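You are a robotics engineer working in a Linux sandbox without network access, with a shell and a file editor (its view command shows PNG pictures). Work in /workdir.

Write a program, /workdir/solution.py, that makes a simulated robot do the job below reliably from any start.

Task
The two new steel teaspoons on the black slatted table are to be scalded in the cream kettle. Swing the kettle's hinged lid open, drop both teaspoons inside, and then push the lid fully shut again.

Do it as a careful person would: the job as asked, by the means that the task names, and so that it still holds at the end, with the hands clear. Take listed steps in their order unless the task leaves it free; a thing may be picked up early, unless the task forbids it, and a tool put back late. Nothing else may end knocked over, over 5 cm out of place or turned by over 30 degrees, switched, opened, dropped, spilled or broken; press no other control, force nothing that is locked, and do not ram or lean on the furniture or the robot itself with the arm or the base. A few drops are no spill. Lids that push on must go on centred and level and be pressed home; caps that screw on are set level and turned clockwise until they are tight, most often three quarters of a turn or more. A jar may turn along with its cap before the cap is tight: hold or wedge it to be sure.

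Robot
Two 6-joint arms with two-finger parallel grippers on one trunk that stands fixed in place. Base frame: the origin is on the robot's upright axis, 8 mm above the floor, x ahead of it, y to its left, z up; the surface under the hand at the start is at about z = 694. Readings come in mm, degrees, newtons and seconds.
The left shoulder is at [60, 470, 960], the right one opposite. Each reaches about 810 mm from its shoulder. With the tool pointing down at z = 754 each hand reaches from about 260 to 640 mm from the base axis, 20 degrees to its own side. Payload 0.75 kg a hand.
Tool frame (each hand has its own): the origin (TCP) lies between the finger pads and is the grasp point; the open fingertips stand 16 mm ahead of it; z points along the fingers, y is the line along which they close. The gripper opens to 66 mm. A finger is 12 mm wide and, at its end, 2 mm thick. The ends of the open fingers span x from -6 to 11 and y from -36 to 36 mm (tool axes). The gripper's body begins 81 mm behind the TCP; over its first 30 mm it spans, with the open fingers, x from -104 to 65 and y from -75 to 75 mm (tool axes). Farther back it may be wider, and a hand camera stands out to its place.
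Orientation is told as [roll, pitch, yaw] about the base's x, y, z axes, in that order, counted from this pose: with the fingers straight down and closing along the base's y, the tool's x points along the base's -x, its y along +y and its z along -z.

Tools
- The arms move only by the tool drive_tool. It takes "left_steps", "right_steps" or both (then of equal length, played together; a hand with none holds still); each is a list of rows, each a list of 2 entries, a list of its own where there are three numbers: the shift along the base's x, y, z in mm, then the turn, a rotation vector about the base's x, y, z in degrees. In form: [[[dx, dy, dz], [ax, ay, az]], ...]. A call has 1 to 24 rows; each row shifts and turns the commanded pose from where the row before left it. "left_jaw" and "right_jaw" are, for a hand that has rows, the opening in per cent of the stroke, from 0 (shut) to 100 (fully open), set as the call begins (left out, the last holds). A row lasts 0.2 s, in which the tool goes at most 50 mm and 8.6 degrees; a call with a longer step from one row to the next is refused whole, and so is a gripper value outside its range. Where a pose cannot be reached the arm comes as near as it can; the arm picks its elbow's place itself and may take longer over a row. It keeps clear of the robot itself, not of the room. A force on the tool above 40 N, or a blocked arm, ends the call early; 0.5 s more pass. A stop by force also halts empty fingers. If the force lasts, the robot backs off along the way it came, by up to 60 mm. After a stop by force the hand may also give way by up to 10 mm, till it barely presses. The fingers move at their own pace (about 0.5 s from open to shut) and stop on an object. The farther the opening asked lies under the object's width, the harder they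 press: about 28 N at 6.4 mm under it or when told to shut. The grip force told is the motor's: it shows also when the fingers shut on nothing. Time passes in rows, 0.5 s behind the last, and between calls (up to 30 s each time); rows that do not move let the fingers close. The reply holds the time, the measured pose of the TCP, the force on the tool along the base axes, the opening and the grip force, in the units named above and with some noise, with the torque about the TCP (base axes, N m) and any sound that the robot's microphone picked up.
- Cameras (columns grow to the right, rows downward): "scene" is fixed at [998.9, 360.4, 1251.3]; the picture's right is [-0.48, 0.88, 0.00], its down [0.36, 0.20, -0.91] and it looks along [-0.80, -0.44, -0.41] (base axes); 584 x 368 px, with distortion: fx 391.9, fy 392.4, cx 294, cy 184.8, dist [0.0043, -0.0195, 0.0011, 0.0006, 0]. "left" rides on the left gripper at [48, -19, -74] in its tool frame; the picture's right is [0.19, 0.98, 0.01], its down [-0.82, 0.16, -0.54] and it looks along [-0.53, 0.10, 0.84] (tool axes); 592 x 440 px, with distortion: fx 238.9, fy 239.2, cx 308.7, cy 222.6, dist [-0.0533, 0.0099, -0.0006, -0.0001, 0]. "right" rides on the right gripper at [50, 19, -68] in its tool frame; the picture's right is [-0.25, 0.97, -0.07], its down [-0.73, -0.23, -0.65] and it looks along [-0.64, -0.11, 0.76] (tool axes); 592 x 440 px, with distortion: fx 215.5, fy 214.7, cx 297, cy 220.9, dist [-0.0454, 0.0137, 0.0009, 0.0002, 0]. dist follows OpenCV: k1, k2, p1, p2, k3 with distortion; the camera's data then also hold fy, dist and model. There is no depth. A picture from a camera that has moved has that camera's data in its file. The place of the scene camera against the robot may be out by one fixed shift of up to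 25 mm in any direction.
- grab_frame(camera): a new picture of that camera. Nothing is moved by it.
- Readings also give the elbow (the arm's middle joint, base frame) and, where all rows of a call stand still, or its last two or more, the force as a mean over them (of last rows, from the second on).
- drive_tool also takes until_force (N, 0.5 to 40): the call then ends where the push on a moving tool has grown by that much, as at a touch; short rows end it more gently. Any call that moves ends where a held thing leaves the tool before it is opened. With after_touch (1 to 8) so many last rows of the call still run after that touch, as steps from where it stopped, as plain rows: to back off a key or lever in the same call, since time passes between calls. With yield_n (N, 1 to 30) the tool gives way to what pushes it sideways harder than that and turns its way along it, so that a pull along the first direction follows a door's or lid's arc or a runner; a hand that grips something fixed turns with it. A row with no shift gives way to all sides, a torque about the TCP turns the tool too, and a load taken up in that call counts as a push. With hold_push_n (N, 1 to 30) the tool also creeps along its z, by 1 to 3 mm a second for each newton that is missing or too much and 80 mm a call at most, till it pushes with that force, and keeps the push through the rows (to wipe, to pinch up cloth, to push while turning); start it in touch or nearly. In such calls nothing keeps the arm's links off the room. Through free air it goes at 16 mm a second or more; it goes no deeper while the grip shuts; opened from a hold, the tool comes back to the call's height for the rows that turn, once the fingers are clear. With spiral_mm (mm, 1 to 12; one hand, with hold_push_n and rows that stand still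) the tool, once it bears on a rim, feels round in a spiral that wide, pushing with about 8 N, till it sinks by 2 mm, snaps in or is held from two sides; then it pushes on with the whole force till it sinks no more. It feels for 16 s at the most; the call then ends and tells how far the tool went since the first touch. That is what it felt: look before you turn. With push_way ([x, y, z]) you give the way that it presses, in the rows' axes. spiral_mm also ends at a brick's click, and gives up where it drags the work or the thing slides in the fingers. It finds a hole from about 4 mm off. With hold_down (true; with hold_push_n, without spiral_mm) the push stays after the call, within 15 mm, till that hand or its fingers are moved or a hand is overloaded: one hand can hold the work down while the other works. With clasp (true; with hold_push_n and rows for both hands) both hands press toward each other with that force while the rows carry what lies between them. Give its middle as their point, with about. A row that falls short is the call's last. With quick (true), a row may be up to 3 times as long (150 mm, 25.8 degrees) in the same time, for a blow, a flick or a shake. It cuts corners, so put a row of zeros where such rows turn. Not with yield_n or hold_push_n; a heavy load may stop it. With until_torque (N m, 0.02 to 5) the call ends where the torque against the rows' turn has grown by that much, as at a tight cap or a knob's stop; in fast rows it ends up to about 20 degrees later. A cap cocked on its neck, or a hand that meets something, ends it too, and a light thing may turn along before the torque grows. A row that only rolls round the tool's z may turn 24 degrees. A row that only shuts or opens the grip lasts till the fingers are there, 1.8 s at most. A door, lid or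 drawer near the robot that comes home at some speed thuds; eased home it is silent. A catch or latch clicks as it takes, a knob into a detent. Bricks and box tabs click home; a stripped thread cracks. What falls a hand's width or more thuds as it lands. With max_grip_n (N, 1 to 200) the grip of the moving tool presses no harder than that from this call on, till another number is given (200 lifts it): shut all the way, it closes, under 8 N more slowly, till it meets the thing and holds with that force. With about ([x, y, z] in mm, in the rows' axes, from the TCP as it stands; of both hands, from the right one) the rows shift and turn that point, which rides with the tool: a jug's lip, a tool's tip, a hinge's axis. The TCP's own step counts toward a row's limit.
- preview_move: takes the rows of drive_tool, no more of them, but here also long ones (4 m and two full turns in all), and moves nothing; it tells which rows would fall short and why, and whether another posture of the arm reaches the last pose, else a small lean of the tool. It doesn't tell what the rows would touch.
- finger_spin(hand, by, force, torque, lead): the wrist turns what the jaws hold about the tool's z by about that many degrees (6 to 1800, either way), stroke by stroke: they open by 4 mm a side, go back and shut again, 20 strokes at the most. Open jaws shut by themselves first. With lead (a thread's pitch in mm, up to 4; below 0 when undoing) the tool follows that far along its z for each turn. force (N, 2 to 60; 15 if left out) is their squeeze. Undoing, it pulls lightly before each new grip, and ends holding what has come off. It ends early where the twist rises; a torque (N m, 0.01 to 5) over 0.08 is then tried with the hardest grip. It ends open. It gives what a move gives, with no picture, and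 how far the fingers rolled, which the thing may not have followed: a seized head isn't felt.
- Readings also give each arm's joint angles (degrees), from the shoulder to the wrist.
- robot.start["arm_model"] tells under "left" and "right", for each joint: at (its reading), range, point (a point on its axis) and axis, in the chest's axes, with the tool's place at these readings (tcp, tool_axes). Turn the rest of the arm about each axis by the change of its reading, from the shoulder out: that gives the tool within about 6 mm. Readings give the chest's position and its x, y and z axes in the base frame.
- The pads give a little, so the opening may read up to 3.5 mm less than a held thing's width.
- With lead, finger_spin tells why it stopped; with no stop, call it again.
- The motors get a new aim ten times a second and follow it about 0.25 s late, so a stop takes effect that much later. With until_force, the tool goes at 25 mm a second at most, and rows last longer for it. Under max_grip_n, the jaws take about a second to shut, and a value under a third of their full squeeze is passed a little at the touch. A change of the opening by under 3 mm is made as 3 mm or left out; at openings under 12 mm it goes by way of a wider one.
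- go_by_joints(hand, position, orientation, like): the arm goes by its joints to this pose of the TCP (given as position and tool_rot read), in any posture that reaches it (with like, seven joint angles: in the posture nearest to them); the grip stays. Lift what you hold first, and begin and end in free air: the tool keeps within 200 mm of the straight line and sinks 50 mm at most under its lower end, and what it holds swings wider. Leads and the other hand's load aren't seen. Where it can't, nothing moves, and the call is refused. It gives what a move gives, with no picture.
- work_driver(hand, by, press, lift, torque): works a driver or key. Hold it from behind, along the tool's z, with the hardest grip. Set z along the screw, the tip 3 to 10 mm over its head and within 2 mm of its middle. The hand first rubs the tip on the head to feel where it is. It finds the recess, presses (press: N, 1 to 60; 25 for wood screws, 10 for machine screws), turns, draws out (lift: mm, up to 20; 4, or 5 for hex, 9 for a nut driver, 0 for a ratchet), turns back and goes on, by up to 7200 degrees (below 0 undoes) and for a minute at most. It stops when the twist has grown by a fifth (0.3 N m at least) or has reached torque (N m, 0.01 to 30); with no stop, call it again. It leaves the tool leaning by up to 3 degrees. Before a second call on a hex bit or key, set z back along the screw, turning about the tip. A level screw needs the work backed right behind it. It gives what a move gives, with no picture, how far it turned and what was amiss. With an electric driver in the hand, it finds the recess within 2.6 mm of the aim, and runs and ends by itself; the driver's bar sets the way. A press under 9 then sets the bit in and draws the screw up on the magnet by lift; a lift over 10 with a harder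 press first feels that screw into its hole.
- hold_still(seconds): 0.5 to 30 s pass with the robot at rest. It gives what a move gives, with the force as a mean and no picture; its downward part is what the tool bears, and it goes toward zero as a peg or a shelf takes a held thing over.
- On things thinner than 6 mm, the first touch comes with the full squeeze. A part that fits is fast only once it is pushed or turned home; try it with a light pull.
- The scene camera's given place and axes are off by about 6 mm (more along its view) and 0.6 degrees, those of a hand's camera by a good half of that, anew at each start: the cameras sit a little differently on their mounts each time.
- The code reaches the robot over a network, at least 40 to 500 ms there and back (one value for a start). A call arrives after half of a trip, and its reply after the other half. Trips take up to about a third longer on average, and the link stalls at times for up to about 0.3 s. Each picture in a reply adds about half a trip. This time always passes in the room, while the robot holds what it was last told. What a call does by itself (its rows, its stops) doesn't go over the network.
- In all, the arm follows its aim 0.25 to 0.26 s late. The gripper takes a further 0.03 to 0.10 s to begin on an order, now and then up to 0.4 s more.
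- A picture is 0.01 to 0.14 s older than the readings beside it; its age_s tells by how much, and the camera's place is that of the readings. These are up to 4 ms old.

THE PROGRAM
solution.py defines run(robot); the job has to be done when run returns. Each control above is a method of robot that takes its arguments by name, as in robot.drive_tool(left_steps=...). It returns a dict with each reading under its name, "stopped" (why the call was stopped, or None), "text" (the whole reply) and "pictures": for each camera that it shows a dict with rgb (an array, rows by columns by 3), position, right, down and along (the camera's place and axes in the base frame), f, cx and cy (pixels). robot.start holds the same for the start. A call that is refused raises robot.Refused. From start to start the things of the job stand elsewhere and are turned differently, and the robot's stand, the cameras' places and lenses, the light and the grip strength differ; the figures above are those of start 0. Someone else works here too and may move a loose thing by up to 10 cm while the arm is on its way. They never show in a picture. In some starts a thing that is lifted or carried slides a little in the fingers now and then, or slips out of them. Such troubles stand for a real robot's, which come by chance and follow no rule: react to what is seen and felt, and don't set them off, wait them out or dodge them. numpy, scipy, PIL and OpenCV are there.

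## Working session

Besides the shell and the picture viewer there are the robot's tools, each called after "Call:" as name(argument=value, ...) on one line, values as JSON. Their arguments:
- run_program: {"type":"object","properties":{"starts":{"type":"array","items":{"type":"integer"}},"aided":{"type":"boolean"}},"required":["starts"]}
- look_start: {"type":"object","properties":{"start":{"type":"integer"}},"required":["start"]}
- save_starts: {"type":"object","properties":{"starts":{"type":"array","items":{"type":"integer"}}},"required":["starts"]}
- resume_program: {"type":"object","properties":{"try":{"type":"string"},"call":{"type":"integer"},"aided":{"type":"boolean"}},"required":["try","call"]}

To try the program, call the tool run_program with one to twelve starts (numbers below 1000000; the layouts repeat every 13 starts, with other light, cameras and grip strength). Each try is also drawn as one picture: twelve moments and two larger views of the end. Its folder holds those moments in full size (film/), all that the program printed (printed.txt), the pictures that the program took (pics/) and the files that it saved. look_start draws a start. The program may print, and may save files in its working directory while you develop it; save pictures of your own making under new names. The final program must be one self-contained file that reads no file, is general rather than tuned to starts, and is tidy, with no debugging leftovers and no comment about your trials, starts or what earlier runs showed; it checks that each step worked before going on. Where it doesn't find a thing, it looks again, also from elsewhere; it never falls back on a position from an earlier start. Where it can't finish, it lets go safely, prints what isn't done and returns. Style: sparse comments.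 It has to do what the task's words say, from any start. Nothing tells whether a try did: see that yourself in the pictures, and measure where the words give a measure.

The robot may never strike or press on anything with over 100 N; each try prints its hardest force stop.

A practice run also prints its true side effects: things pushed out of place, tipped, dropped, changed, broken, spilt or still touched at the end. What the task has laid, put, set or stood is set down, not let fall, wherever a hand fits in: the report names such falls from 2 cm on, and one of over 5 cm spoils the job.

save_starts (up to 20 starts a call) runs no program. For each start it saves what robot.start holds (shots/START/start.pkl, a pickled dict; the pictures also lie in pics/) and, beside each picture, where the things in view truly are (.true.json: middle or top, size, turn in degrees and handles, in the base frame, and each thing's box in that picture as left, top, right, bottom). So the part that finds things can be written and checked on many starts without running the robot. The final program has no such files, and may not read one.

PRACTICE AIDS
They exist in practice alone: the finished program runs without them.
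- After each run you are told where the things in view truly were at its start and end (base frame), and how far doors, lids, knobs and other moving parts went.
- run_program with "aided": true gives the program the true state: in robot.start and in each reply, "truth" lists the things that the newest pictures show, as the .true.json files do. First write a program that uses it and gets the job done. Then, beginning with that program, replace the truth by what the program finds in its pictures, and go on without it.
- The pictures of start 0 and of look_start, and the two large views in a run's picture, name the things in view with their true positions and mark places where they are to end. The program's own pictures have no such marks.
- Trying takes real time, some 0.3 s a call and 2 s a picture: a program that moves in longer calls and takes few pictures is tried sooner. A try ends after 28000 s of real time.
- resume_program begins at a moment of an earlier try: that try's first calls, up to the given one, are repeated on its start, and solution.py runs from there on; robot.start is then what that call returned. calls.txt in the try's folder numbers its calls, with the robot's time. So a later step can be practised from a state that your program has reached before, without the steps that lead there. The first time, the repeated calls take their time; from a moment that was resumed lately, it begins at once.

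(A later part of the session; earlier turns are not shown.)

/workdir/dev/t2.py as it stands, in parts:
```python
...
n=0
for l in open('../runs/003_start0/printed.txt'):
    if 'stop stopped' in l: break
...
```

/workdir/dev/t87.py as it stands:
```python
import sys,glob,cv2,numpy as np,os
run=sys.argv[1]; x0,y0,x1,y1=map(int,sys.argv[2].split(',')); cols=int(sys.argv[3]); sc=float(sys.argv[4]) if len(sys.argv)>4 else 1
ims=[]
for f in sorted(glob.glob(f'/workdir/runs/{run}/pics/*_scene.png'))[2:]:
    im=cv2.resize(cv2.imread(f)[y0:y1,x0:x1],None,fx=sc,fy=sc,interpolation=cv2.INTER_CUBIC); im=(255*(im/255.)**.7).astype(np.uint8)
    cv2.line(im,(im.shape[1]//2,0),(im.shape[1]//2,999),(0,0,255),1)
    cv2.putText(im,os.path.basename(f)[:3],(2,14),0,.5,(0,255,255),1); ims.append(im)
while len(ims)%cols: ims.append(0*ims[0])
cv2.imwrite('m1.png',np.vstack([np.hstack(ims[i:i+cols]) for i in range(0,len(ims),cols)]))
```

```bash
cd /workdir/dev && python3 t87.py 052_start401 40,130,220,350 8 1.0 && cat ../src/g_*.py
```

```text
# Looking

TABLE_GUESS = 700.0
# Where to search: the middle and the reach, along and across the slats.
KETTLE_MIDDLE, KETTLE_REACH = (470, -60), (200, 360)
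SPOON_MIDDLE, SPOON_REACH = (430, 20), (230, 460)
FARTHEST_SPOON = 630.0
KETTLE_SEEN, KETTLE_GLIMPSED = 0.09, 0.035
SPOON_SEEN, SPOON_GLIMPSED = 0.7, 0.5
SPOON_SURE, SPOON_LIKELY = 0.33, 0.12
EVERY_WAY = np.arange(-180, 180, 6)
EITHER_LID = LID_DOWN, LID_UP
SIGHTING_POSTURES = np.array([[0, 26, 55, -45, 100, -50], [-45, -4, 82, 0, 90, 0], [-72, 10, 78, 45, 95, 50]])


class Rig:
    """The arms, the cameras and what they have shown."""

    def __init__(self, robot):
        self.robot, self.reply = robot, robot.start
        self.arms = [Arm(self, "left", TABLE_GUESS), Arm(self, "right", TABLE_GUESS)]
        self.scene = self.table = self.kettle = self.last_seen = self.home = self.likely = None
        self.handled, self.false_alarms, self.sounds = False, 0, ""
        self.spoons, self.clutter = [], np.zeros((0, 3))

    def other(self, arm):
        return self.arms[arm is self.arms[0]]

    def from_things(self, points, arm):
        room = from_balls(points, *self.other(arm).bulk())
        return room if self.kettle is None else np.minimum(room, self.kettle.distance(points))

    def obstacles(self):
        return np.vstack([self.clutter, *(placed(np.vstack(spoon_outline()), place)[0] for place in self.spoons[:2])])

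    def listen(self, reply):
        self.sounds += str(reply.get("heard") or "")
        return reply

    def grab(self, camera):
        return View(self.listen(self.robot.grab_frame(camera=camera))["pictures"][camera])

    def park(self, *arms):
        for arm in arms:
            p, R = arm.links(arm.rest)[2:]
            if length(arm.p - p) > 40:
                arm.travel(p, R)

    def find_table(self):
        """Take the slats' direction that the cameras back best, then level the scene camera on them."""
        views = [self.grab(camera) for camera in ("left", "right", "scene")]
        kettle_space = [*KETTLE_MIDDLE, TABLE_GUESS] + grid(span(140, 140), np.arange(-300, 101, 100), [0, 150, 300])
        for arm in self.arms:
            arm.choose_rest(views[2].p, kettle_space)
        fits = best_first(view.fit_slats(span(80, 0.5), 9, view.p[2] - TABLE_GUESS, 50) for view in views)
        if not fits[0][0]:
            raise Trouble("the slatted table is not seen")
        merits, yaws = np.transpose([(merit, bearing(axes[:, 0])) for merit, axes, _ in fits if merit])
        self.table = Table(yaws[np.argmax((np.abs(yaws - yaws[:, None]) < 15) @ merits)])
        self.park(*self.arms)
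        self.scene = self.grab("scene")
        self.scene.p[2] -= TABLE_GUESS
        merit, axes, height = self.scene.fit_slats(self.table.yaw + span(8, 0.5), 2.5, self.scene.p[2], 50)
        if merit and length(axes[:2, 2]) < np.radians(2.5):
            self.table = Table(bearing(axes[:, 0]))
            self.scene.R, self.scene.p[2] = self.table.R @ axes.T @ self.scene.R, height
        self.likely = 400 * self.table.R[:, 0]

    def find_eye(self, arm):
        """Place the hand's camera against its fingers, and keep a margin round what they hide."""
        fits = []
        for lean in (20, 40, 0):
            arm.travel(np.array([330, 540 * arm.side, 420]), pointing(75 * arm.side, lean))
            eye = self.grab(arm.name).in_tool(*arm.told)
            fits = best_first([*fits, eye.find_mount(arm.opening)])
            if fits[0][0] > 0.42:
                break
        arm.eye, eye.p = eye, fits[0][1]
        eye.hide_fingers(arm.opening)
        eye.clear = cv2.erode(eye.clear, np.ones((31, 31)))

    def calibrate(self):
        self.find_table()
        fronts = []
        for arm in self.arms:
            self.find_eye(arm)
            for posture in arm.mirrored(SIGHTING_POSTURES):
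                arm.travel(*arm.links(posture)[2:])
                fronts.append(self.hand_view(arm).table_front(self.table.yaw))
            self.park(arm)
        if min(len(arm.sightings) for arm in self.arms) < 2:
            raise Trouble("a hand's camera does not see the slatted table")
        self.table.front = np.median(fronts)

    def scene_view(self):
        view = self.grab("scene")
        view.p, view.R = self.scene.p, self.scene.R
        for arm in self.arms if self.kettle else ():
            view.hide_balls(*arm.bulk(), self.kettle.p + 100 * UP)
        return view

    def hand_view(self, arm):
        """A picture referred to the table, which also tells how the arm truly stands."""
        view = self.grab(arm.name)
        view.p, view.R = arm.eye.p, arm.eye.R
        view.hide_fingers(arm.opening)
        view.p, view.R = arm.camera(arm.q, arm.mount_turn)
        doubt = 40 if len(arm.sightings) < 3 else 12
        merit, axes, height = view.fit_slats(self.table.yaw + span(15, 0.5), 9, view.p[2], doubt)
        if merit and length(turn_of(self.table.R @ axes.T)) < 0.3 * doubt and abs(height - view.p[2]) < doubt:
            arm.learn(self.table.R @ axes.T @ view.R, height)
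            view.p, view.R = arm.camera(arm.q, arm.mount_turn)
        view.hide_balls(*self.other(arm).bulk(), view.p + 500 * view.R[:, 2])
        return view

    def look_at(self, target, distance, worth, arms=None):
        def obstacle(points):
            if self.kettle is None:
                return points[..., 2] - 320
            return np.minimum(self.kettle.distance(points) - 30, points[..., 2] - 110)

        plans = [(*plan_look(arm, target, distance, worth, obstacle), arm) for arm in arms or self.arms]
        cost, p, R, arm = min(plans, key=lambda plan: plan[0])
        if not np.isfinite(cost):
            raise Trouble("there is no place to look from")
        self.park(self.other(arm))
        arm.travel(p, R)
        arm.open_to(STROKE)
        return self.hand_view(arm)

    def look_at_kettle(self, kettle, distance, rise, arms=None):
        """A hand's view of the kettle's top from that many degrees above, rather from the spout's side."""
        top = kettle.p + RIM * UP
        handle = np.linspace([70, 0, 180], [125, 0, 170], 5)
        outline = kettle.p + np.vstack([top_outline(kettle.lid)[0][::6], handle]) @ kettle.R.T

        def worth(cameras, sees):
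            toward = unit(cameras - top)
            too_steep = np.degrees(np.arcsin(toward[:, 2])) - rise
            return sees(outline).mean(1) - (too_steep / 45) ** 2 - 0.15 * toward @ kettle.R[:, 0]

        return self.look_at(top, distance, worth, arms)

    def locate_kettle(self):
        """Find the kettle and the state of its lid. Returns its x, y and height as the scene camera has them, or None.

        Only a hand's view from above tells spout and handle surely apart.
        """
        def in_both(near, lids):
            score, place, lid = fit_near(view, Kettle(*near[:3]), lids)
            support, spot, _ = find_kettle(scene, place, [44, 44], place[2:3], [[lid]])
            return score + support, Kettle(*place[:3], lid), spot[[0, 1, 3]] if support > KETTLE_GLIMPSED else None

        self.park(*self.arms)
        scene = self.scene_view()
        score, place, lid = find_kettle(scene, self.table.place(*KETTLE_MIDDLE), KETTLE_REACH, EVERY_WAY, EITHER_LID)
        guesses = [Kettle(*place[:3], lid)] + [Kettle(*self.table.place(450, across)) for across in (-200, -20, 160)]
        self.kettle = guesses[0] if score > KETTLE_SEEN else self.kettle
        for guess in guesses:
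            view = self.look_at_kettle(guess, 280, 55)
            first, second = best_first(find_kettle(view, guess.p, [130, 130], EVERY_WAY, [lids]) for lids in EITHER_LID)
            if first[0] > KETTLE_SEEN:
                break
        else:
            raise Trouble("the kettle is not found")
        places = first[1], second[1], [*first[1][:2], guess.yaw]
        totals, states, spots = zip(*(best_first(in_both(near, lids) for near in places)[0] for lids in EITHER_LID))
        if np.ptp(totals) < 0.035:
            self.kettle = states[1]
            view = self.look_at_kettle(self.kettle, 280, 30)
            totals = np.add(totals, [fit_near(view, state, [state.lid])[0] for state in states])
        self.kettle = states[np.argmax(totals)]
        return spots[np.argmax(totals)]

    def agree_on_kettle(self):
        """Bring the three cameras in line with each other."""
        in_scene = self.locate_kettle()
        if in_scene is None:
            raise Trouble("the scene camera does not show the kettle")
        self.scene.p = self.scene.p + self.kettle.p - in_scene
        self.home = self.last_seen = self.kettle
        for arm in self.arms:
            self.align(arm, self.look_at_kettle(self.kettle, 240, 55, [arm]))
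            self.park(arm)
        if self.check_kettle() > 18:
            raise Trouble("the kettle has moved")

    def note_kettle(self, place):
        """Returns how far it stands from where it was last seen. If someone else moved it, its home moves along."""
        self.kettle = self.kettle.at(place)
        shift, self.last_seen = self.kettle.p - self.last_seen.p, self.kettle
        if length(shift) > 25 and not self.handled:
            self.home = self.home.at(self.home.p + shift)
        self.handled &= any(arm.way_out for arm in self.arms)
        return length(shift)

    def check_lid(self):
        """Whether the lid stands open."""
        was_open, in_scene = self.kettle.open, self.locate_kettle()
        if in_scene is None or length((in_scene - self.kettle.p)[:2]) > 30:
            raise Trouble("the kettle has moved")
        if self.note_kettle(in_scene) > 18 or self.kettle.open != was_open:
            self.false_alarms = 0
        return self.kettle.open

    def check_kettle(self):
        """How far the scene camera shows the kettle to have moved.

        An arm may spoil its view, so it is overruled once closer looks have twice found nothing amiss.
        """
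        view = self.scene_view()
        score, place, _ = refit(view, self.kettle, EITHER_LID[self.kettle.open])
        fell_shut = self.kettle.open and score < refit(view, self.kettle, LID_DOWN)[0] - 0.015
        if score > KETTLE_GLIMPSED and not fell_shut:
            return self.note_kettle(place)
        self.false_alarms += 1
        if self.false_alarms <= 2:
            raise Trouble("the kettle or its lid is not as it was")
        return 0.0

    def align(self, arm, view):
        """Shift an arm's idea of where it is till its camera has the kettle in the right place."""
        score, place, lid = fit_near(view, self.kettle, EITHER_LID[self.kettle.open])
        weight = np.interp(score, [KETTLE_GLIMPSED, KETTLE_SEEN], [0, 1])
        arm.origin[:2] += weight * (place[:2] - self.kettle.p[:2])
        if weight > 0.5:
            self.kettle = Kettle(*self.kettle.p[:2], place[2], lid)

    def spoons_in(self, view, middle, reach):
        self.kettle.hide_in(view)
        return [(score, place) for score, place in find_spoons(view, middle, reach)
                if score > SPOON_GLIMPSED and place @ self.table.R[:, 0] < FARTHEST_SPOON]

    def survey(self, wanted, least=SPOON_LIKELY):
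        """Look over the table till that many teaspoons have shown clearly, and list the likely ones."""
        def worth(cameras, sees):
            return sees(cells) * clear_sight(cameras, cells, self.kettle) @ need / need.sum()

        self.park(*self.arms)
        area = self.table.place(*SPOON_MIDDLE), SPOON_REACH
        seen, self.clutter = [self.spoons_in(self.scene_view(), *area)], np.zeros((0, 3))
        cells = grid(np.arange(self.table.front, FARTHEST_SPOON, 30), span(450, 30), [0]) @ self.table.R.T
        need = 1 / (1 + (length(cells - self.likely) / 300) ** 4)
        for score, place in seen[0]:
            need += 20 * (score - SPOON_GLIMPSED) * (length(cells[:, :2] - place[:2]) < 90)
        need *= length(cells - self.kettle.p) > 85
        for _ in range(6):
            target = cells[(np.exp(-(length(cells - cells[:, None]) / 170) ** 2) @ need).argmax()]
            view = self.look_at(target, 380, worth)
            seen.append(self.spoons_in(view, *area))
            need *= 1 - 0.8 * (view.sees(cells[None]) * clear_sight(view.p[None], cells, self.kettle))[0]
            self.clutter = np.vstack([self.clutter, pale_things(view, *area)])
            ranked = agreed(seen[::-1])
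            if sum(weight > SPOON_SURE for weight, _ in ranked) >= wanted:
                break
        self.spoons = [place for weight, place in ranked if weight > least]
```

View /workdir/dev/m1.png

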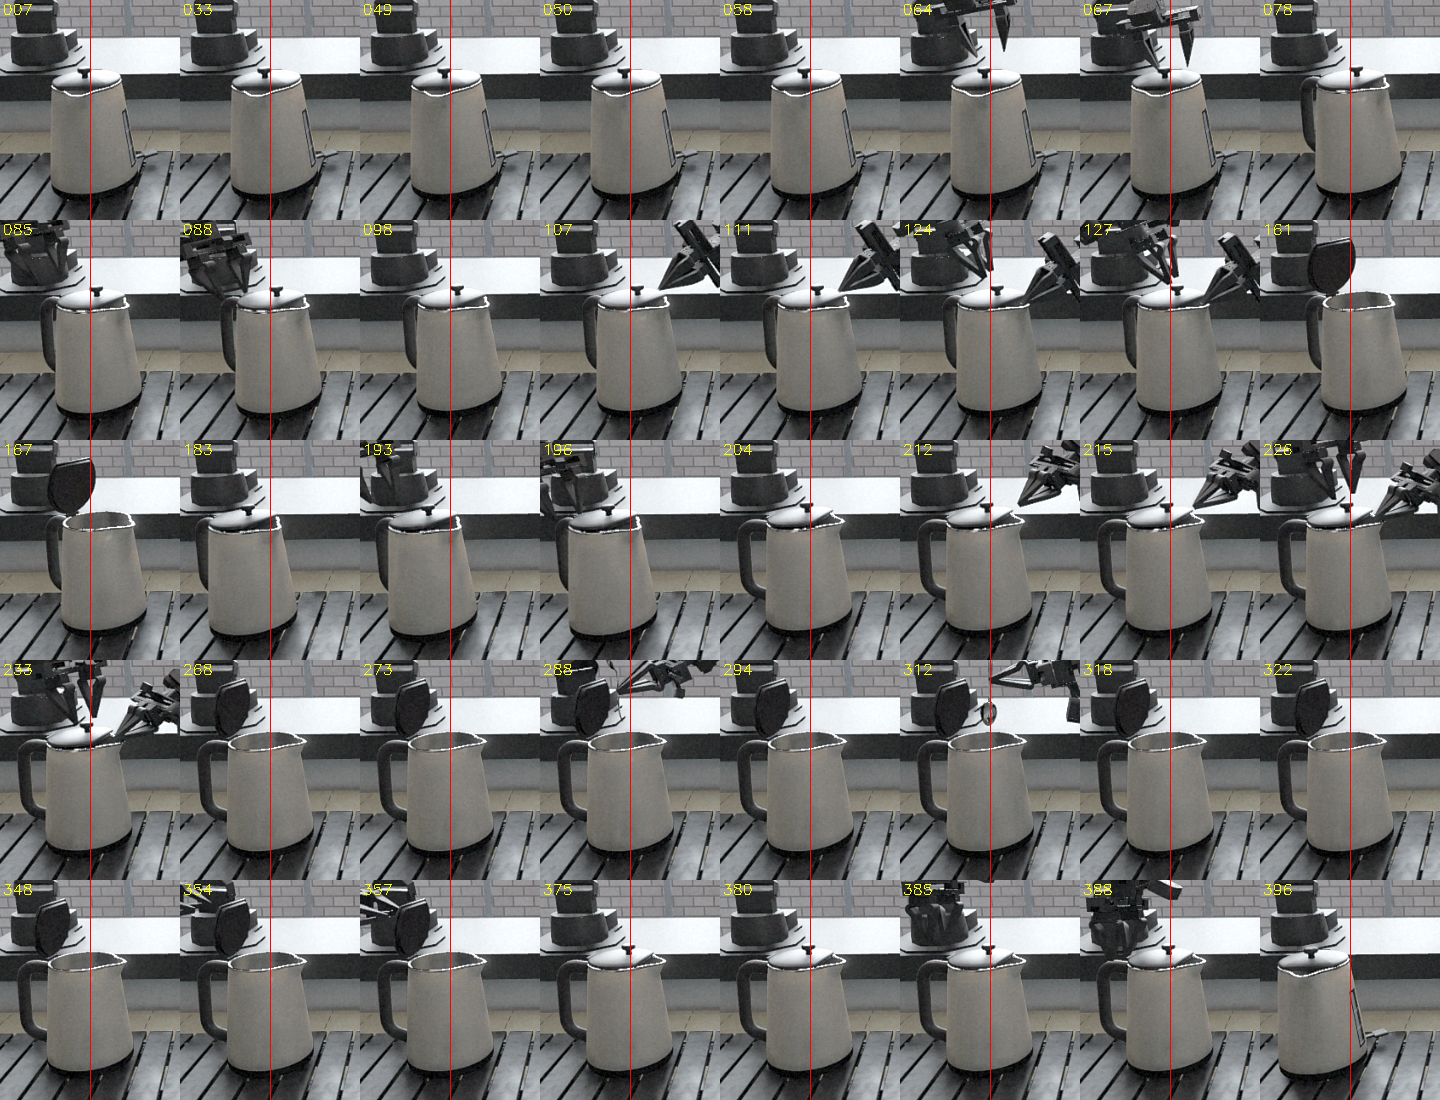

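Call:
run_program(starts=[412,513,614,715,816,917,1018,1119,1220,1321,1422,1523])

```text
start 412: the program ran to its end; ended at 444 s after 182 calls; force stops 0; side effects: none; picture: runs/053_start412/film.png
truly, at the start (base frame, mm): kettle lid middle [354.0, -170.0, 907.0], turned to -0.0 degrees (shut 0.0, open 82.0); teaspoon middle [399.0, 3.0, 716.0], turned 18.0 degrees; kettle middle [380.0, -179.0, 806.0], turned -18.0 degrees; teaspoon middle [376.0, 108.0, 716.0], turned -37.0 degrees; kettle switch middle [374.0, -278.0, 731.0], turned to -0.0 degrees (shut 0.0, open 14.0)
truly, at the end (base frame, mm): kettle lid middle [357.0, -171.0, 907.0], turned to -0.0 degrees (shut 0.0, open 82.0); kettle middle [383.0, -179.0, 806.0], turned -17.0 degrees; teaspoon middle [359.0, -166.0, 730.0], turned 136.0 degrees; paper cup middle [408.0, -679.0, 765.0], turned -45.0 degrees
truly, parts that move: kettle lid turns from 0 (shut) to 82 (open) degrees: -0 at the start, -0 to 82 on the way, -0 at the end; kettle switch turns from 0 (shut) to 14 (open) degrees: -0 at the start, -0 to -0 on the way, 0 at the end
Done: check the cameras.
Done: find the kettle.
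Done: find the teaspoons.
Done: open the lid.
Done: drop both teaspoons in.
Done: push the lid shut.
Done: leave things in their places.

start 513: the program ran to its end; ended at 486 s after 192 calls; force stops 0; side effects: none; picture: runs/053_start513/film.png
truly, at the start (base frame, mm): kettle lid middle [437.0, -203.0, 911.0], turned to -0.0 degrees (shut 0.0, open 82.0); teaspoon middle [435.0, -49.0, 719.0], turned -26.0 degrees; kettle middle [465.0, -210.0, 810.0], turned -14.0 degrees; teaspoon middle [437.0, 118.0, 719.0], turned -42.0 degrees; kettle switch middle [465.0, -310.0, 734.0], turned to -0.0 degrees (shut 0.0, open 14.0)
truly, at the end (base frame, mm): kettle lid middle [440.0, -205.0, 911.0], turned to -0.0 degrees (shut 0.0, open 82.0); kettle middle [467.0, -213.0, 810.0], turned -15.0 degrees; teaspoon middle [422.0, -207.0, 733.0], turned -71.0 degrees; paper cup middle [446.0, -738.0, 768.0], turned -118.0 degrees
truly, parts that move: kettle lid turns from 0 (shut) to 82 (open) degrees: -0 at the start, -0 to 82 on the way, -0 at the end; kettle switch turns from 0 (shut) to 14 (open) degrees: -0 at the start, -0 to -0 on the way, 0 at the end
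Done: check the cameras.
Done: find the kettle.
Done: find the teaspoons.
Done: open the lid.
Done: drop both teaspoons in.
Done: push the lid shut.
Done: leave things in their places.

start 614: the program ran to its end; ended at 448 s after 172 calls; force stops 0; side effects: none; picture: runs/053_start614/film.png
truly, at the start (base frame, mm): kettle lid middle [485.0, -35.0, 894.0], turned to -0.0 degrees (shut 0.0, open 82.0); teaspoon middle [382.0, 187.0, 703.0], turned -56.0 degrees; kettle middle [478.0, -62.0, 793.0], turned -104.0 degrees; teaspoon middle [306.0, 234.0, 703.0], turned -86.0 degrees; paper cup middle [571.0, -572.0, 752.0], turned -92.0 degrees; kettle switch middle [378.0, -62.0, 718.0], turned to -0.0 degrees (shut 0.0, open 14.0)
truly, at the end (base frame, mm): kettle lid middle [487.0, -29.0, 894.0], turned to -0.0 degrees (shut 0.0, open 82.0); teaspoon middle [469.0, -31.0, 717.0], turned 106.0 degrees; kettle middle [480.0, -56.0, 793.0], turned -104.0 degrees; teaspoon middle [496.0, -31.0, 755.0], turned 122.0 degrees
truly, parts that move: kettle lid turns from 0 (shut) to 82 (open) degrees: -0 at the start, -0 to 82 on the way, -0 at the end; kettle switch turns from 0 (shut) to 14 (open) degrees: -0 at the start, -0 to -0 on the way, 0 at the end
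Done: check the cameras.
Done: find the kettle.
Done: find the teaspoons.
Done: open the lid.
Done: drop both teaspoons in.
Done: push the lid shut.
Done: leave things in their places.

start 715: the program ran to its end; ended at 850 s after 329 calls; force stops 0; side effects: none; picture: runs/053_start715/film.png
truly, at the start (base frame, mm): kettle lid middle [456.0, -113.0, 906.0], turned to -0.0 degrees (shut 0.0, open 82.0); teaspoon middle [457.0, 121.0, 714.0], turned 3.0 degrees; kettle middle [441.0, -90.0, 805.0], turned 123.0 degrees; teaspoon middle [328.0, 269.0, 714.0], turned 35.0 degrees; kettle switch middle [509.0, -17.0, 729.0], turned to -0.0 degrees (shut 0.0, open 14.0)
truly, at the end (base frame, mm): kettle lid middle [452.0, -114.0, 906.0], turned to -0.0 degrees (shut 0.0, open 82.0); kettle middle [438.0, -90.0, 805.0], turned 121.0 degrees; paper cup middle [473.0, -597.0, 764.0], turned -87.0 degrees
truly, parts that move: kettle lid turns from 0 (shut) to 82 (open) degrees: -0 at the start, -0 to 82 on the way, -0 at the end; kettle switch turns from 0 (shut) to 14 (open) degrees: -0 at the start, -0 to -0 on the way, 0 at the end
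Done: check the cameras.
Done: find the kettle.
Done: find the teaspoons.
Done: open the lid.
Trying again: the fingers missed the teaspoon
Trying again: stopped in row 11 (left hand): the held thing left the tool
Trying again: stopped in row 8 (left hand): the held thing left the tool
Trying again: the fingers missed the teaspoon
Trying again: the fingers missed the teaspoon
Done: drop both teaspoons in.
Done: push the lid shut.
Done: leave things in their places.

start 816: the program ran to its end; ended at 563 s after 227 calls; force stops 0; side effects: none; picture: runs/053_start816/film.png
truly, at the start (base frame, mm): kettle lid middle [450.0, -201.0, 906.0], turned to -0.0 degrees (shut 0.0, open 82.0); teaspoon middle [370.0, 98.0, 714.0], turned 104.0 degrees; kettle middle [454.0, -174.0, 805.0], turned 82.0 degrees; teaspoon middle [421.0, 276.0, 714.0], turned -101.0 degrees; kettle switch middle [553.0, -163.0, 729.0], turned to -0.0 degrees (shut 0.0, open 14.0)
truly, at the end (base frame, mm): kettle lid middle [451.0, -202.0, 906.0], turned to -0.0 degrees (shut 0.0, open 82.0); kettle middle [456.0, -174.0, 805.0], turned 80.0 degrees; teaspoon middle [446.0, -194.0, 728.0], turned -148.0 degrees; paper cup middle [471.0, -645.0, 763.0], turned -94.0 degrees
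truly, parts that move: kettle lid turns from 0 (shut) to 82 (open) degrees: -0 at the start, -0 to 82 on the way, -0 at the end; kettle switch turns from 0 (shut) to 14 (open) degrees: -0 at the start, -0 to -0 on the way, 0 at the end
Done: check the cameras.
Done: find the kettle.
Done: find the teaspoons.
Done: open the lid.
Done: drop both teaspoons in.
Done: push the lid shut.
Done: leave things in their places.

start 917: the program ran to its end; ended at 492 s after 194 calls; force stops 0; side effects: none; picture: runs/053_start917/film.png
truly, at the start (base frame, mm): kettle lid middle [401.0, -64.0, 896.0], turned to -0.0 degrees (shut 0.0, open 82.0); teaspoon middle [297.0, 100.0, 704.0], turned -11.0 degrees; kettle middle [375.0, -54.0, 795.0], turned 160.0 degrees; teaspoon middle [419.0, 200.0, 704.0], turned -106.0 degrees; kettle switch middle [385.0, 45.0, 719.0], turned to -0.0 degrees (shut 0.0, open 14.0)
truly, at the end (base frame, mm): kettle lid middle [400.0, -67.0, 896.0], turned to -0.0 degrees (shut 0.0, open 82.0); kettle middle [374.0, -57.0, 795.0], turned 161.0 degrees; teaspoon middle [401.0, -63.0, 719.0], turned 82.0 degrees; paper cup middle [379.0, -671.0, 753.0], turned -67.0 degrees
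truly, parts that move: kettle lid turns from 0 (shut) to 82 (open) degrees: -0 at the start, -0 to 82 on the way, -0 at the end; kettle switch turns from 0 (shut) to 14 (open) degrees: -0 at the start, -0 to -0 on the way, 0 at the end
Done: check the cameras.
Done: find the kettle.
Done: find the teaspoons.
Done: open the lid.
Done: drop both teaspoons in.
Done: push the lid shut.
Done: leave things in their places.

start 1018: the program ran to its end; ended at 639 s after 246 calls; force stops 0; side effects: none; picture: runs/053_start1018/film.png
truly, at the start (base frame, mm): kettle lid middle [496.0, -257.0, 906.0], turned to -0.0 degrees (shut 0.0, open 82.0); teaspoon middle [365.0, 91.0, 714.0], turned -18.0 degrees; kettle middle [493.0, -229.0, 805.0], turned 97.0 degrees; teaspoon middle [452.0, 241.0, 714.0], turned 119.0 degrees
truly, at the end (base frame, mm): kettle lid middle [390.0, -241.0, 906.0], turned to -0.0 degrees (shut 0.0, open 82.0); kettle middle [388.0, -213.0, 805.0], turned 95.0 degrees; teaspoon middle [374.0, -235.0, 728.0], turned -118.0 degrees; paper cup middle [391.0, -663.0, 763.0], turned -108.0 degrees; burnt milk pan middle [592.0, -596.0, 756.0], turned -45.0 degrees
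truly, parts that move: kettle lid turns from 0 (shut) to 82 (open) degrees: -0 at the start, -0 to 82 on the way, -0 at the end; kettle switch turns from 0 (shut) to 14 (open) degrees: -0 at the start, -0 to -0 on the way, 0 at the end
Done: check the cameras.
Done: find the kettle.
Done: find the teaspoons.
Trying again: the kettle has moved
Done: open the lid.
Done: drop both teaspoons in.
Done: push the lid shut.
Done: leave things in their places.

start 1119: the program ran to its end; ended at 605 s after 247 calls; force stops 0; side effects: none; picture: runs/053_start1119/film.png
truly, at the start (base frame, mm): kettle lid middle [367.0, -168.0, 905.0], turned to -0.0 degrees (shut 0.0, open 82.0); teaspoon middle [359.0, 71.0, 714.0], turned -68.0 degrees; kettle middle [391.0, -154.0, 805.0], turned 32.0 degrees; teaspoon middle [365.0, 280.0, 714.0], turned -1.0 degrees; kettle switch middle [462.0, -223.0, 729.0], turned to -0.0 degrees (shut 0.0, open 14.0)
truly, at the end (base frame, mm): kettle lid middle [364.0, -164.0, 905.0], turned to -0.0 degrees (shut 0.0, open 82.0); kettle middle [389.0, -150.0, 805.0], turned 30.0 degrees; paper cup middle [494.0, -580.0, 763.0], turned -51.0 degrees
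truly, parts that move: kettle lid turns from 0 (shut) to 82 (open) degrees: -0 at the start, -0 to 82 on the way, -0 at the end; kettle switch turns from 0 (shut) to 14 (open) degrees: -0 at the start, -0 to -0 on the way, 0 at the end
Done: check the cameras.
Done: find the kettle.
Done: find the teaspoons.
Done: open the lid.
Trying again: stopped in row 7 (left hand): the held thing left the tool
Done: drop both teaspoons in.
Done: push the lid shut.
Done: leave things in their places.

start 1220: the program ran to its end; ended at 885 s after 283 calls; force stops 0; side effects: none; picture: runs/053_start1220/film.png
truly, at the start (base frame, mm): kettle lid middle [418.0, -245.0, 892.0], turned to -0.0 degrees (shut 0.0, open 82.0); teaspoon middle [388.0, 4.0, 701.0], turned 156.0 degrees; kettle middle [390.0, -247.0, 792.0], turned -176.0 degrees; teaspoon middle [508.0, 23.0, 701.0], turned -98.0 degrees; kettle switch middle [360.0, -152.0, 716.0], turned to -0.0 degrees (shut 0.0, open 14.0)
truly, at the end (base frame, mm): kettle lid middle [412.0, -243.0, 892.0], turned to -0.0 degrees (shut 0.0, open 82.0); teaspoon middle [409.0, -244.0, 715.0], turned 87.0 degrees; kettle middle [385.0, -246.0, 792.0], turned -173.0 degrees; paper cup middle [465.0, -685.0, 750.0], turned -73.0 degrees
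truly, parts that move: kettle lid turns from 0 (shut) to 82 (open) degrees: -0 at the start, -0 to 82 on the way, -0 at the end; kettle switch turns from 0 (shut) to 14 (open) degrees: -0 at the start, -0 to -0 on the way, 0 at the end
Done: check the cameras.
Done: find the kettle.
Done: find the teaspoons.
Done: open the lid.
Done: drop both teaspoons in.
Done: push the lid shut.
Done: leave things in their places.

start 1321: the program ran to its end; ended at 537 s after 207 calls; force stops 0; side effects: none; picture: runs/053_start1321/film.png
truly, at the start (base frame, mm): kettle lid middle [544.0, -94.0, 894.0], turned to -0.0 degrees (shut 0.0, open 82.0); teaspoon middle [391.0, 63.0, 703.0], turned -35.0 degrees; kettle middle [530.0, -118.0, 793.0], turned -118.0 degrees; teaspoon middle [431.0, 274.0, 703.0], turned 73.0 degrees; paper cup middle [490.0, -550.0, 752.0], turned -88.0 degrees; kettle switch middle [434.0, -94.0, 717.0], turned to -0.0 degrees (shut 0.0, open 14.0)
truly, at the end (base frame, mm): kettle lid middle [541.0, -90.0, 894.0], turned to -0.0 degrees (shut 0.0, open 82.0); kettle middle [535.0, -117.0, 793.0], turned -101.0 degrees; paper cup middle [490.0, -550.0, 752.0], turned -88.0 degrees
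truly, parts that move: kettle lid turns from 0 (shut) to 82 (open) degrees: -0 at the start, -0 to 82 on the way, -0 at the end; kettle switch turns from 0 (shut) to 14 (open) degrees: -0 at the start, -0 to -0 on the way, 0 at the end
Done: check the cameras.
Done: find the kettle.
Done: find the teaspoons.
Done: open the lid.
Done: drop both teaspoons in.
Done: push the lid shut.
Done: leave things in their places.

start 1422: the program ran to its end; ended at 441 s after 184 calls; force stops 0; side effects: none; picture: runs/053_start1422/film.png
truly, at the start (base frame, mm): kettle lid middle [488.0, -12.0, 898.0], turned to -0.0 degrees (shut 0.0, open 82.0); teaspoon middle [318.0, 114.0, 707.0], turned -79.0 degrees; kettle middle [488.0, -40.0, 798.0], turned -90.0 degrees; teaspoon middle [382.0, 246.0, 707.0], turned -74.0 degrees; paper cup middle [488.0, -570.0, 756.0], turned -87.0 degrees; kettle switch middle [391.0, -64.0, 722.0], turned to -0.0 degrees (shut 0.0, open 14.0)
truly, at the end (base frame, mm): kettle lid middle [506.0, -100.0, 898.0], turned to -0.0 degrees (shut 0.0, open 82.0); teaspoon middle [508.0, -84.0, 721.0], turned -26.0 degrees; kettle middle [505.0, -128.0, 798.0], turned -90.0 degrees; teaspoon middle [507.0, -98.0, 724.0], turned -2.0 degrees; paper cup middle [488.0, -570.0, 756.0], turned -87.0 degrees
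truly, parts that move: kettle lid turns from 0 (shut) to 82 (open) degrees: -0 at the start, -0 to 82 on the way, -0 at the end; kettle switch turns from 0 (shut) to 14 (open) degrees: -0 at the start, -0 to -0 on the way, 0 at the end
Done: check the cameras.
Done: find the kettle.
Done: find the teaspoons.
Done: open the lid.
Done: drop both teaspoons in.
Done: push the lid shut.
Done: leave things in their places.

start 1523: the program ran to its end; ended at 592 s after 228 calls; force stops 0; side effects: none; picture: runs/053_start1523/film.png
truly, at the start (base frame, mm): kettle lid middle [501.0, -285.0, 903.0], turned to -0.0 degrees (shut 0.0, open 82.0); teaspoon middle [417.0, -25.0, 712.0], turned 49.0 degrees; kettle middle [509.0, -258.0, 802.0], turned 75.0 degrees; teaspoon middle [414.0, 162.0, 712.0], turned -50.0 degrees; burnt milk pan middle [558.0, -599.0, 754.0], turned -73.0 degrees
truly, at the end (base frame, mm): kettle lid middle [500.0, -294.0, 903.0], turned to -0.0 degrees (shut 0.0, open 82.0); teaspoon middle [509.0, -327.0, 781.0], turned 88.0 degrees; kettle middle [508.0, -268.0, 802.0], turned 74.0 degrees; teaspoon middle [499.0, -289.0, 726.0], turned 15.0 degrees; paper cup middle [408.0, -734.0, 761.0], turned -71.0 degrees
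truly, parts that move: kettle lid turns from 0 (shut) to 82 (open) degrees: -0 at the start, -0 to 82 on the way, -0 at the end; kettle switch turns from 0 (shut) to 14 (open) degrees: -0 at the start, -0 to -0 on the way, 0 at the end
Done: check the cameras.
Done: find the kettle.
Done: find the teaspoons.
Done: open the lid.
Done: drop both teaspoons in.
Done: push the lid shut.
Done: leave things in their places.
```

```bash
cd /workdir && ls runs/053_start715/film && cat > dev/t99.py <<'EOF'
import sys,glob,cv2,numpy as np,os
for tag in ('052','053'):
    ims=[]
    for d in sorted(glob.glob(f'/workdir/runs/{tag}_start*')):
        f=sorted(glob.glob(d+'/pics/*_scene.png'))[-1]
        im=cv2.imread(f); im=cv2.resize(im,(584,368)); im=(255*(im/255.)**.7).astype(np.uint8)
        cv2.putText(im,d.split('start')[1],(4,22),0,.8,(0,255,255),2); ims.append(im)
    cv2.imwrite(f'/workdir/dev/end_{tag}.png',np.vstack([np.hstack(ims[i:i+3]) for i in range(0,12,3)]))
EOF
python3 dev/t99.py
```

```text
00_0s.png
01_46s.png
02_92s.png
03_166s.png
04_222s.png
05_326s.png
06_475s.png
07_543s.png
08_628s.png
09_704s.png
10_783s.png
11_850s.png
```

View /workdir/dev/end_053.png

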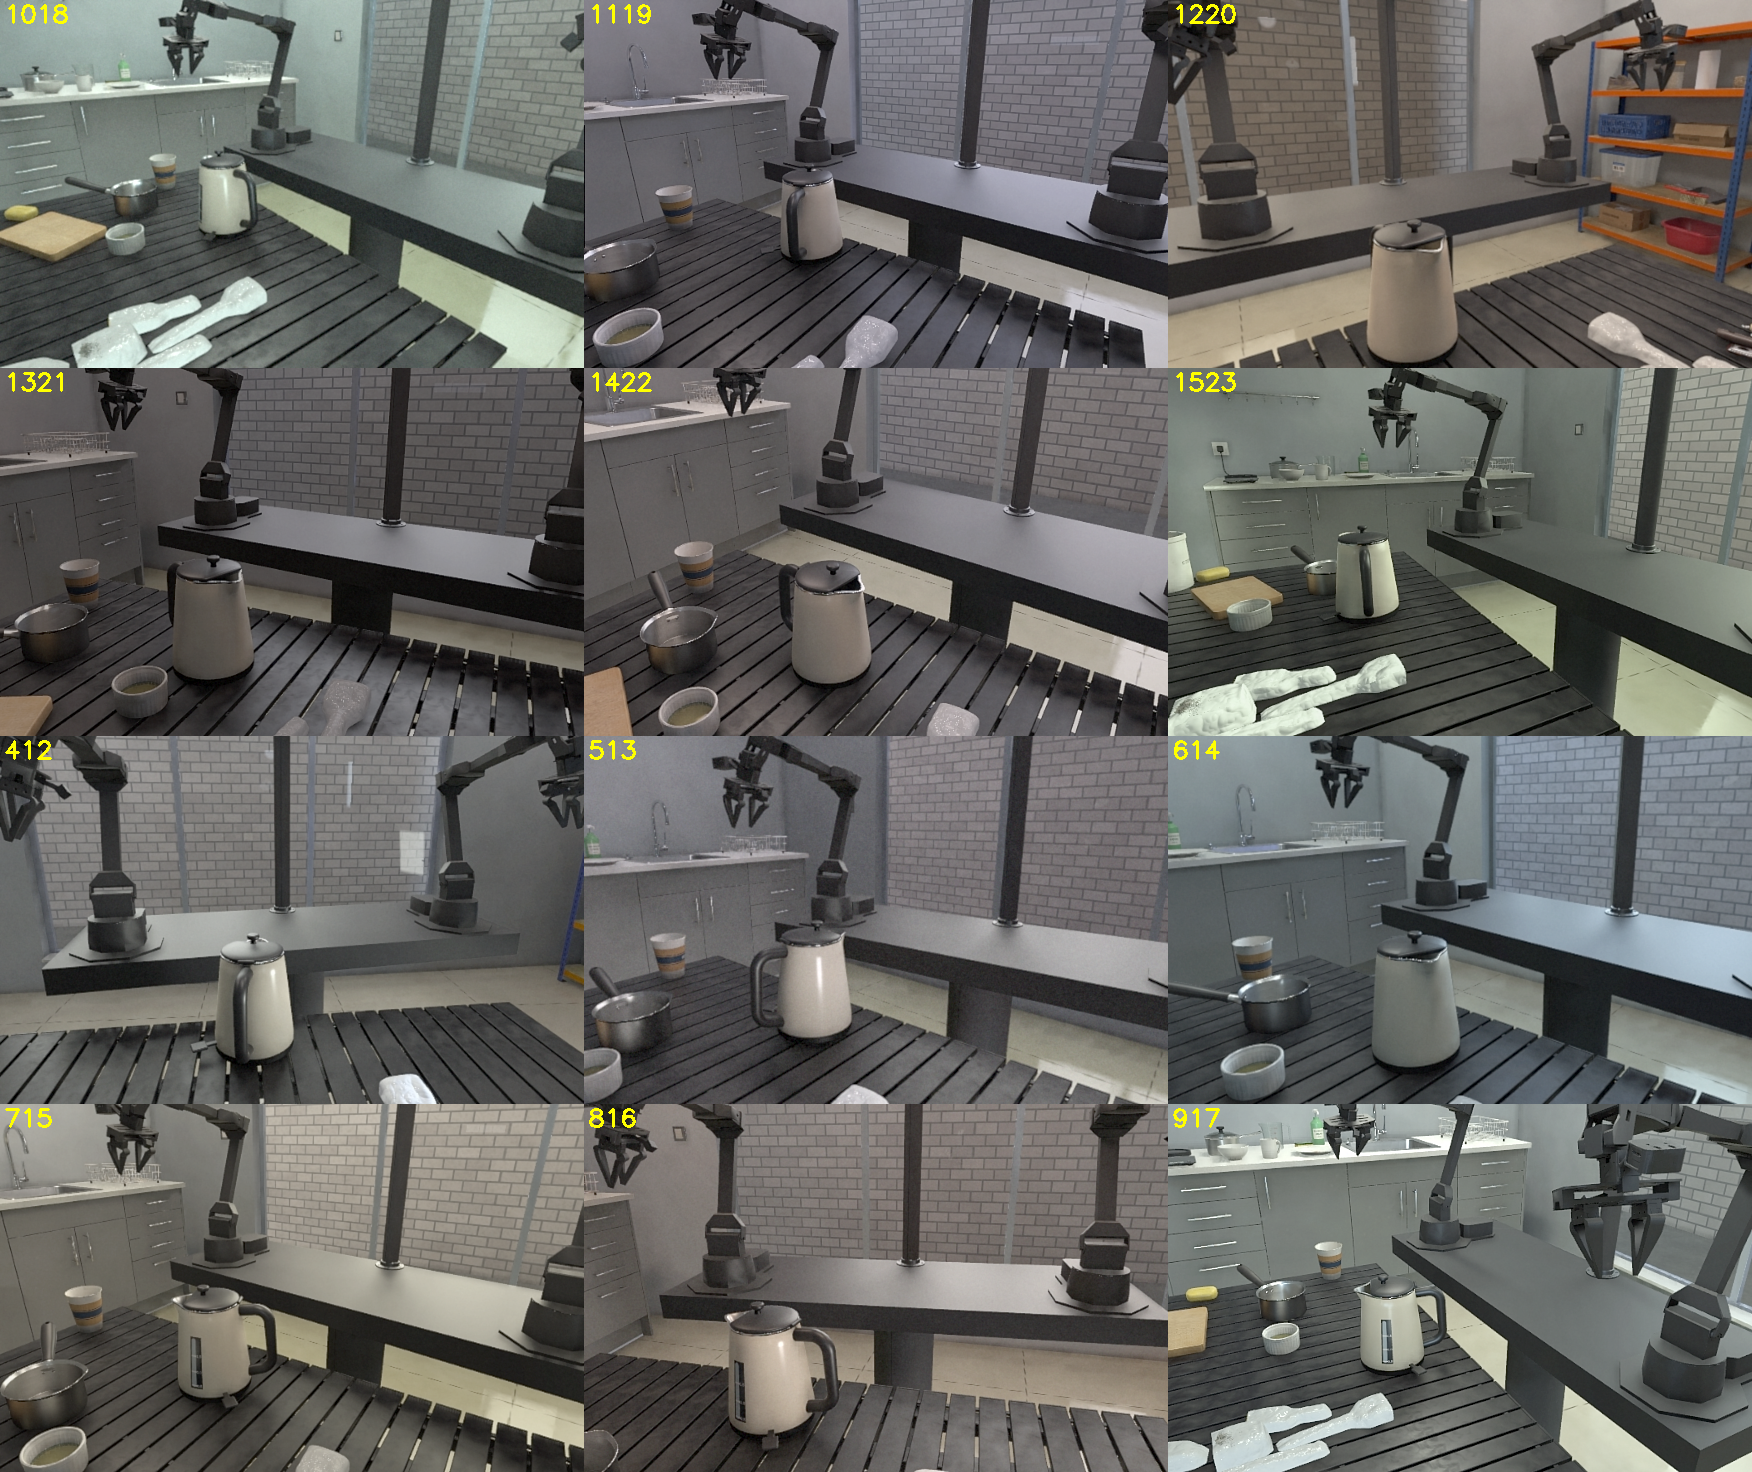

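View /workdir/dev/end_052.png

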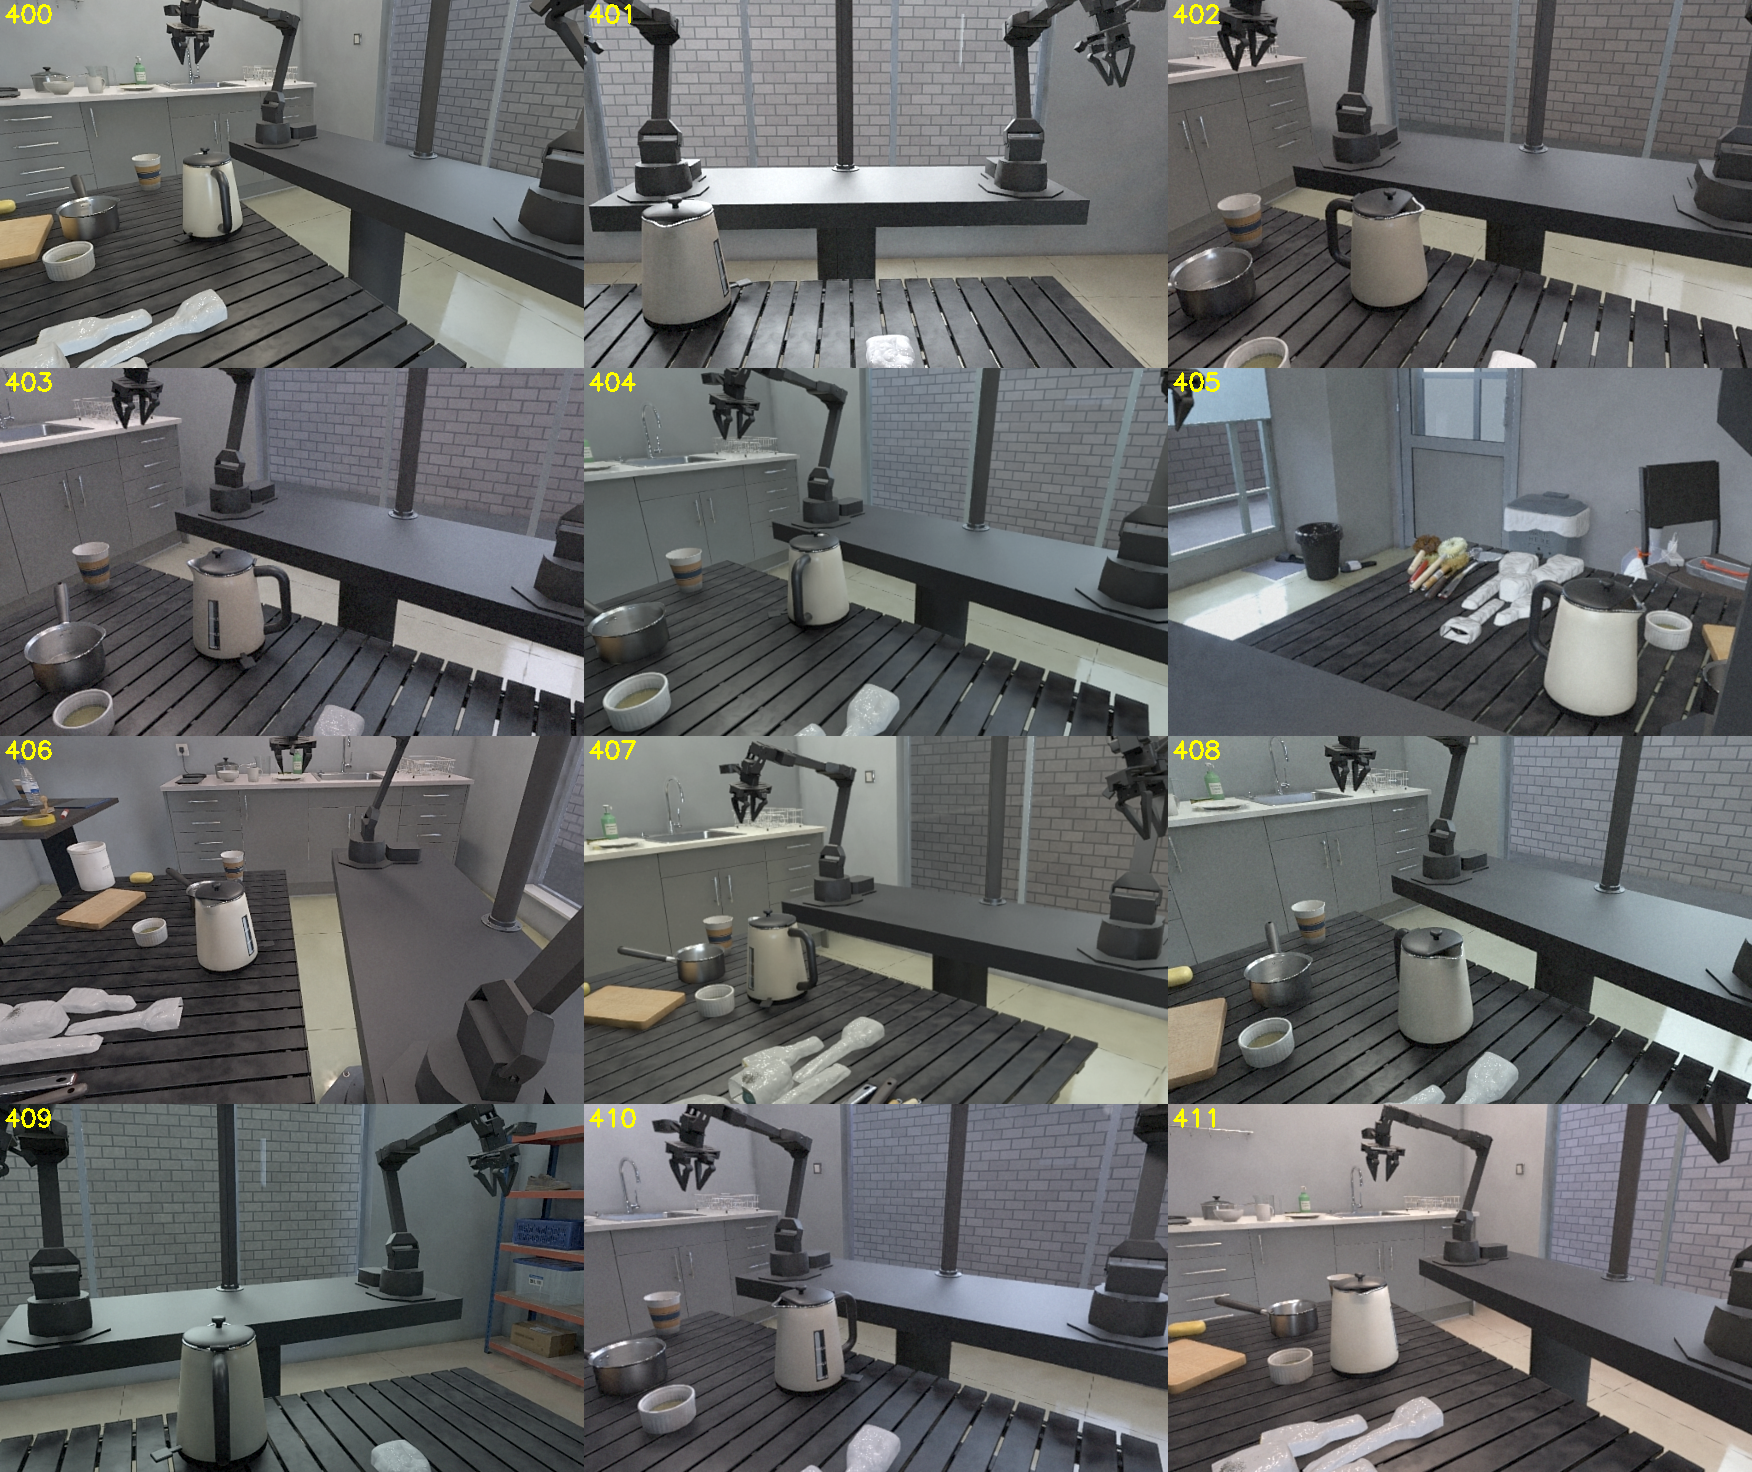

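```bash
cd /workdir && cmp solution.py runs/053_start412/solution.py && cmp solution.py runs/052_start400/solution.py && echo identical; grep -n -E "truth|pickle|\bopen\(|imwrite|imread|np\.load|np\.save" solution.py; grep -n -E "^(import|from) " solution.py; grep -H -v "^Done" runs/05[23]_start*/printed.txt | sed -E 's#runs/##; s#/printed.txt##; s/stopped in row [0-9]+ //' | sort
```

```text
identical
6:from itertools import product
8:import cv2
9:import numpy as np
10:from scipy.optimize import least_squares
11:from scipy.spatial import cKDTree
12:from scipy.spatial.transform import Rotation
052_start401:Trying again: (left hand): the held thing left the tool
052_start401:Trying again: (right hand): the held thing left the tool
052_start402:Trying again: the fingers missed the teaspoon
052_start403:Trying again: (left hand): the held thing left the tool
052_start404:Trying again: (left hand): the held thing left the tool
052_start404:Trying again: (left hand): the held thing left the tool
052_start404:Trying again: the fingers missed the teaspoon
052_start405:Trying again: (right hand): the held thing left the tool
052_start406:Trying again: the fingers missed the teaspoon
052_start410:Trying again: the kettle has moved
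053_start1018:Trying again: the kettle has moved
053_start1119:Trying again: (left hand): the held thing left the tool
053_start715:Trying again: (left hand): the held thing left the tool
053_start715:Trying again: (left hand): the held thing left the tool
053_start715:Trying again: the fingers missed the teaspoon
053_start715:Trying again: the fingers missed the teaspoon
053_start715:Trying again: the fingers missed the teaspoon
```

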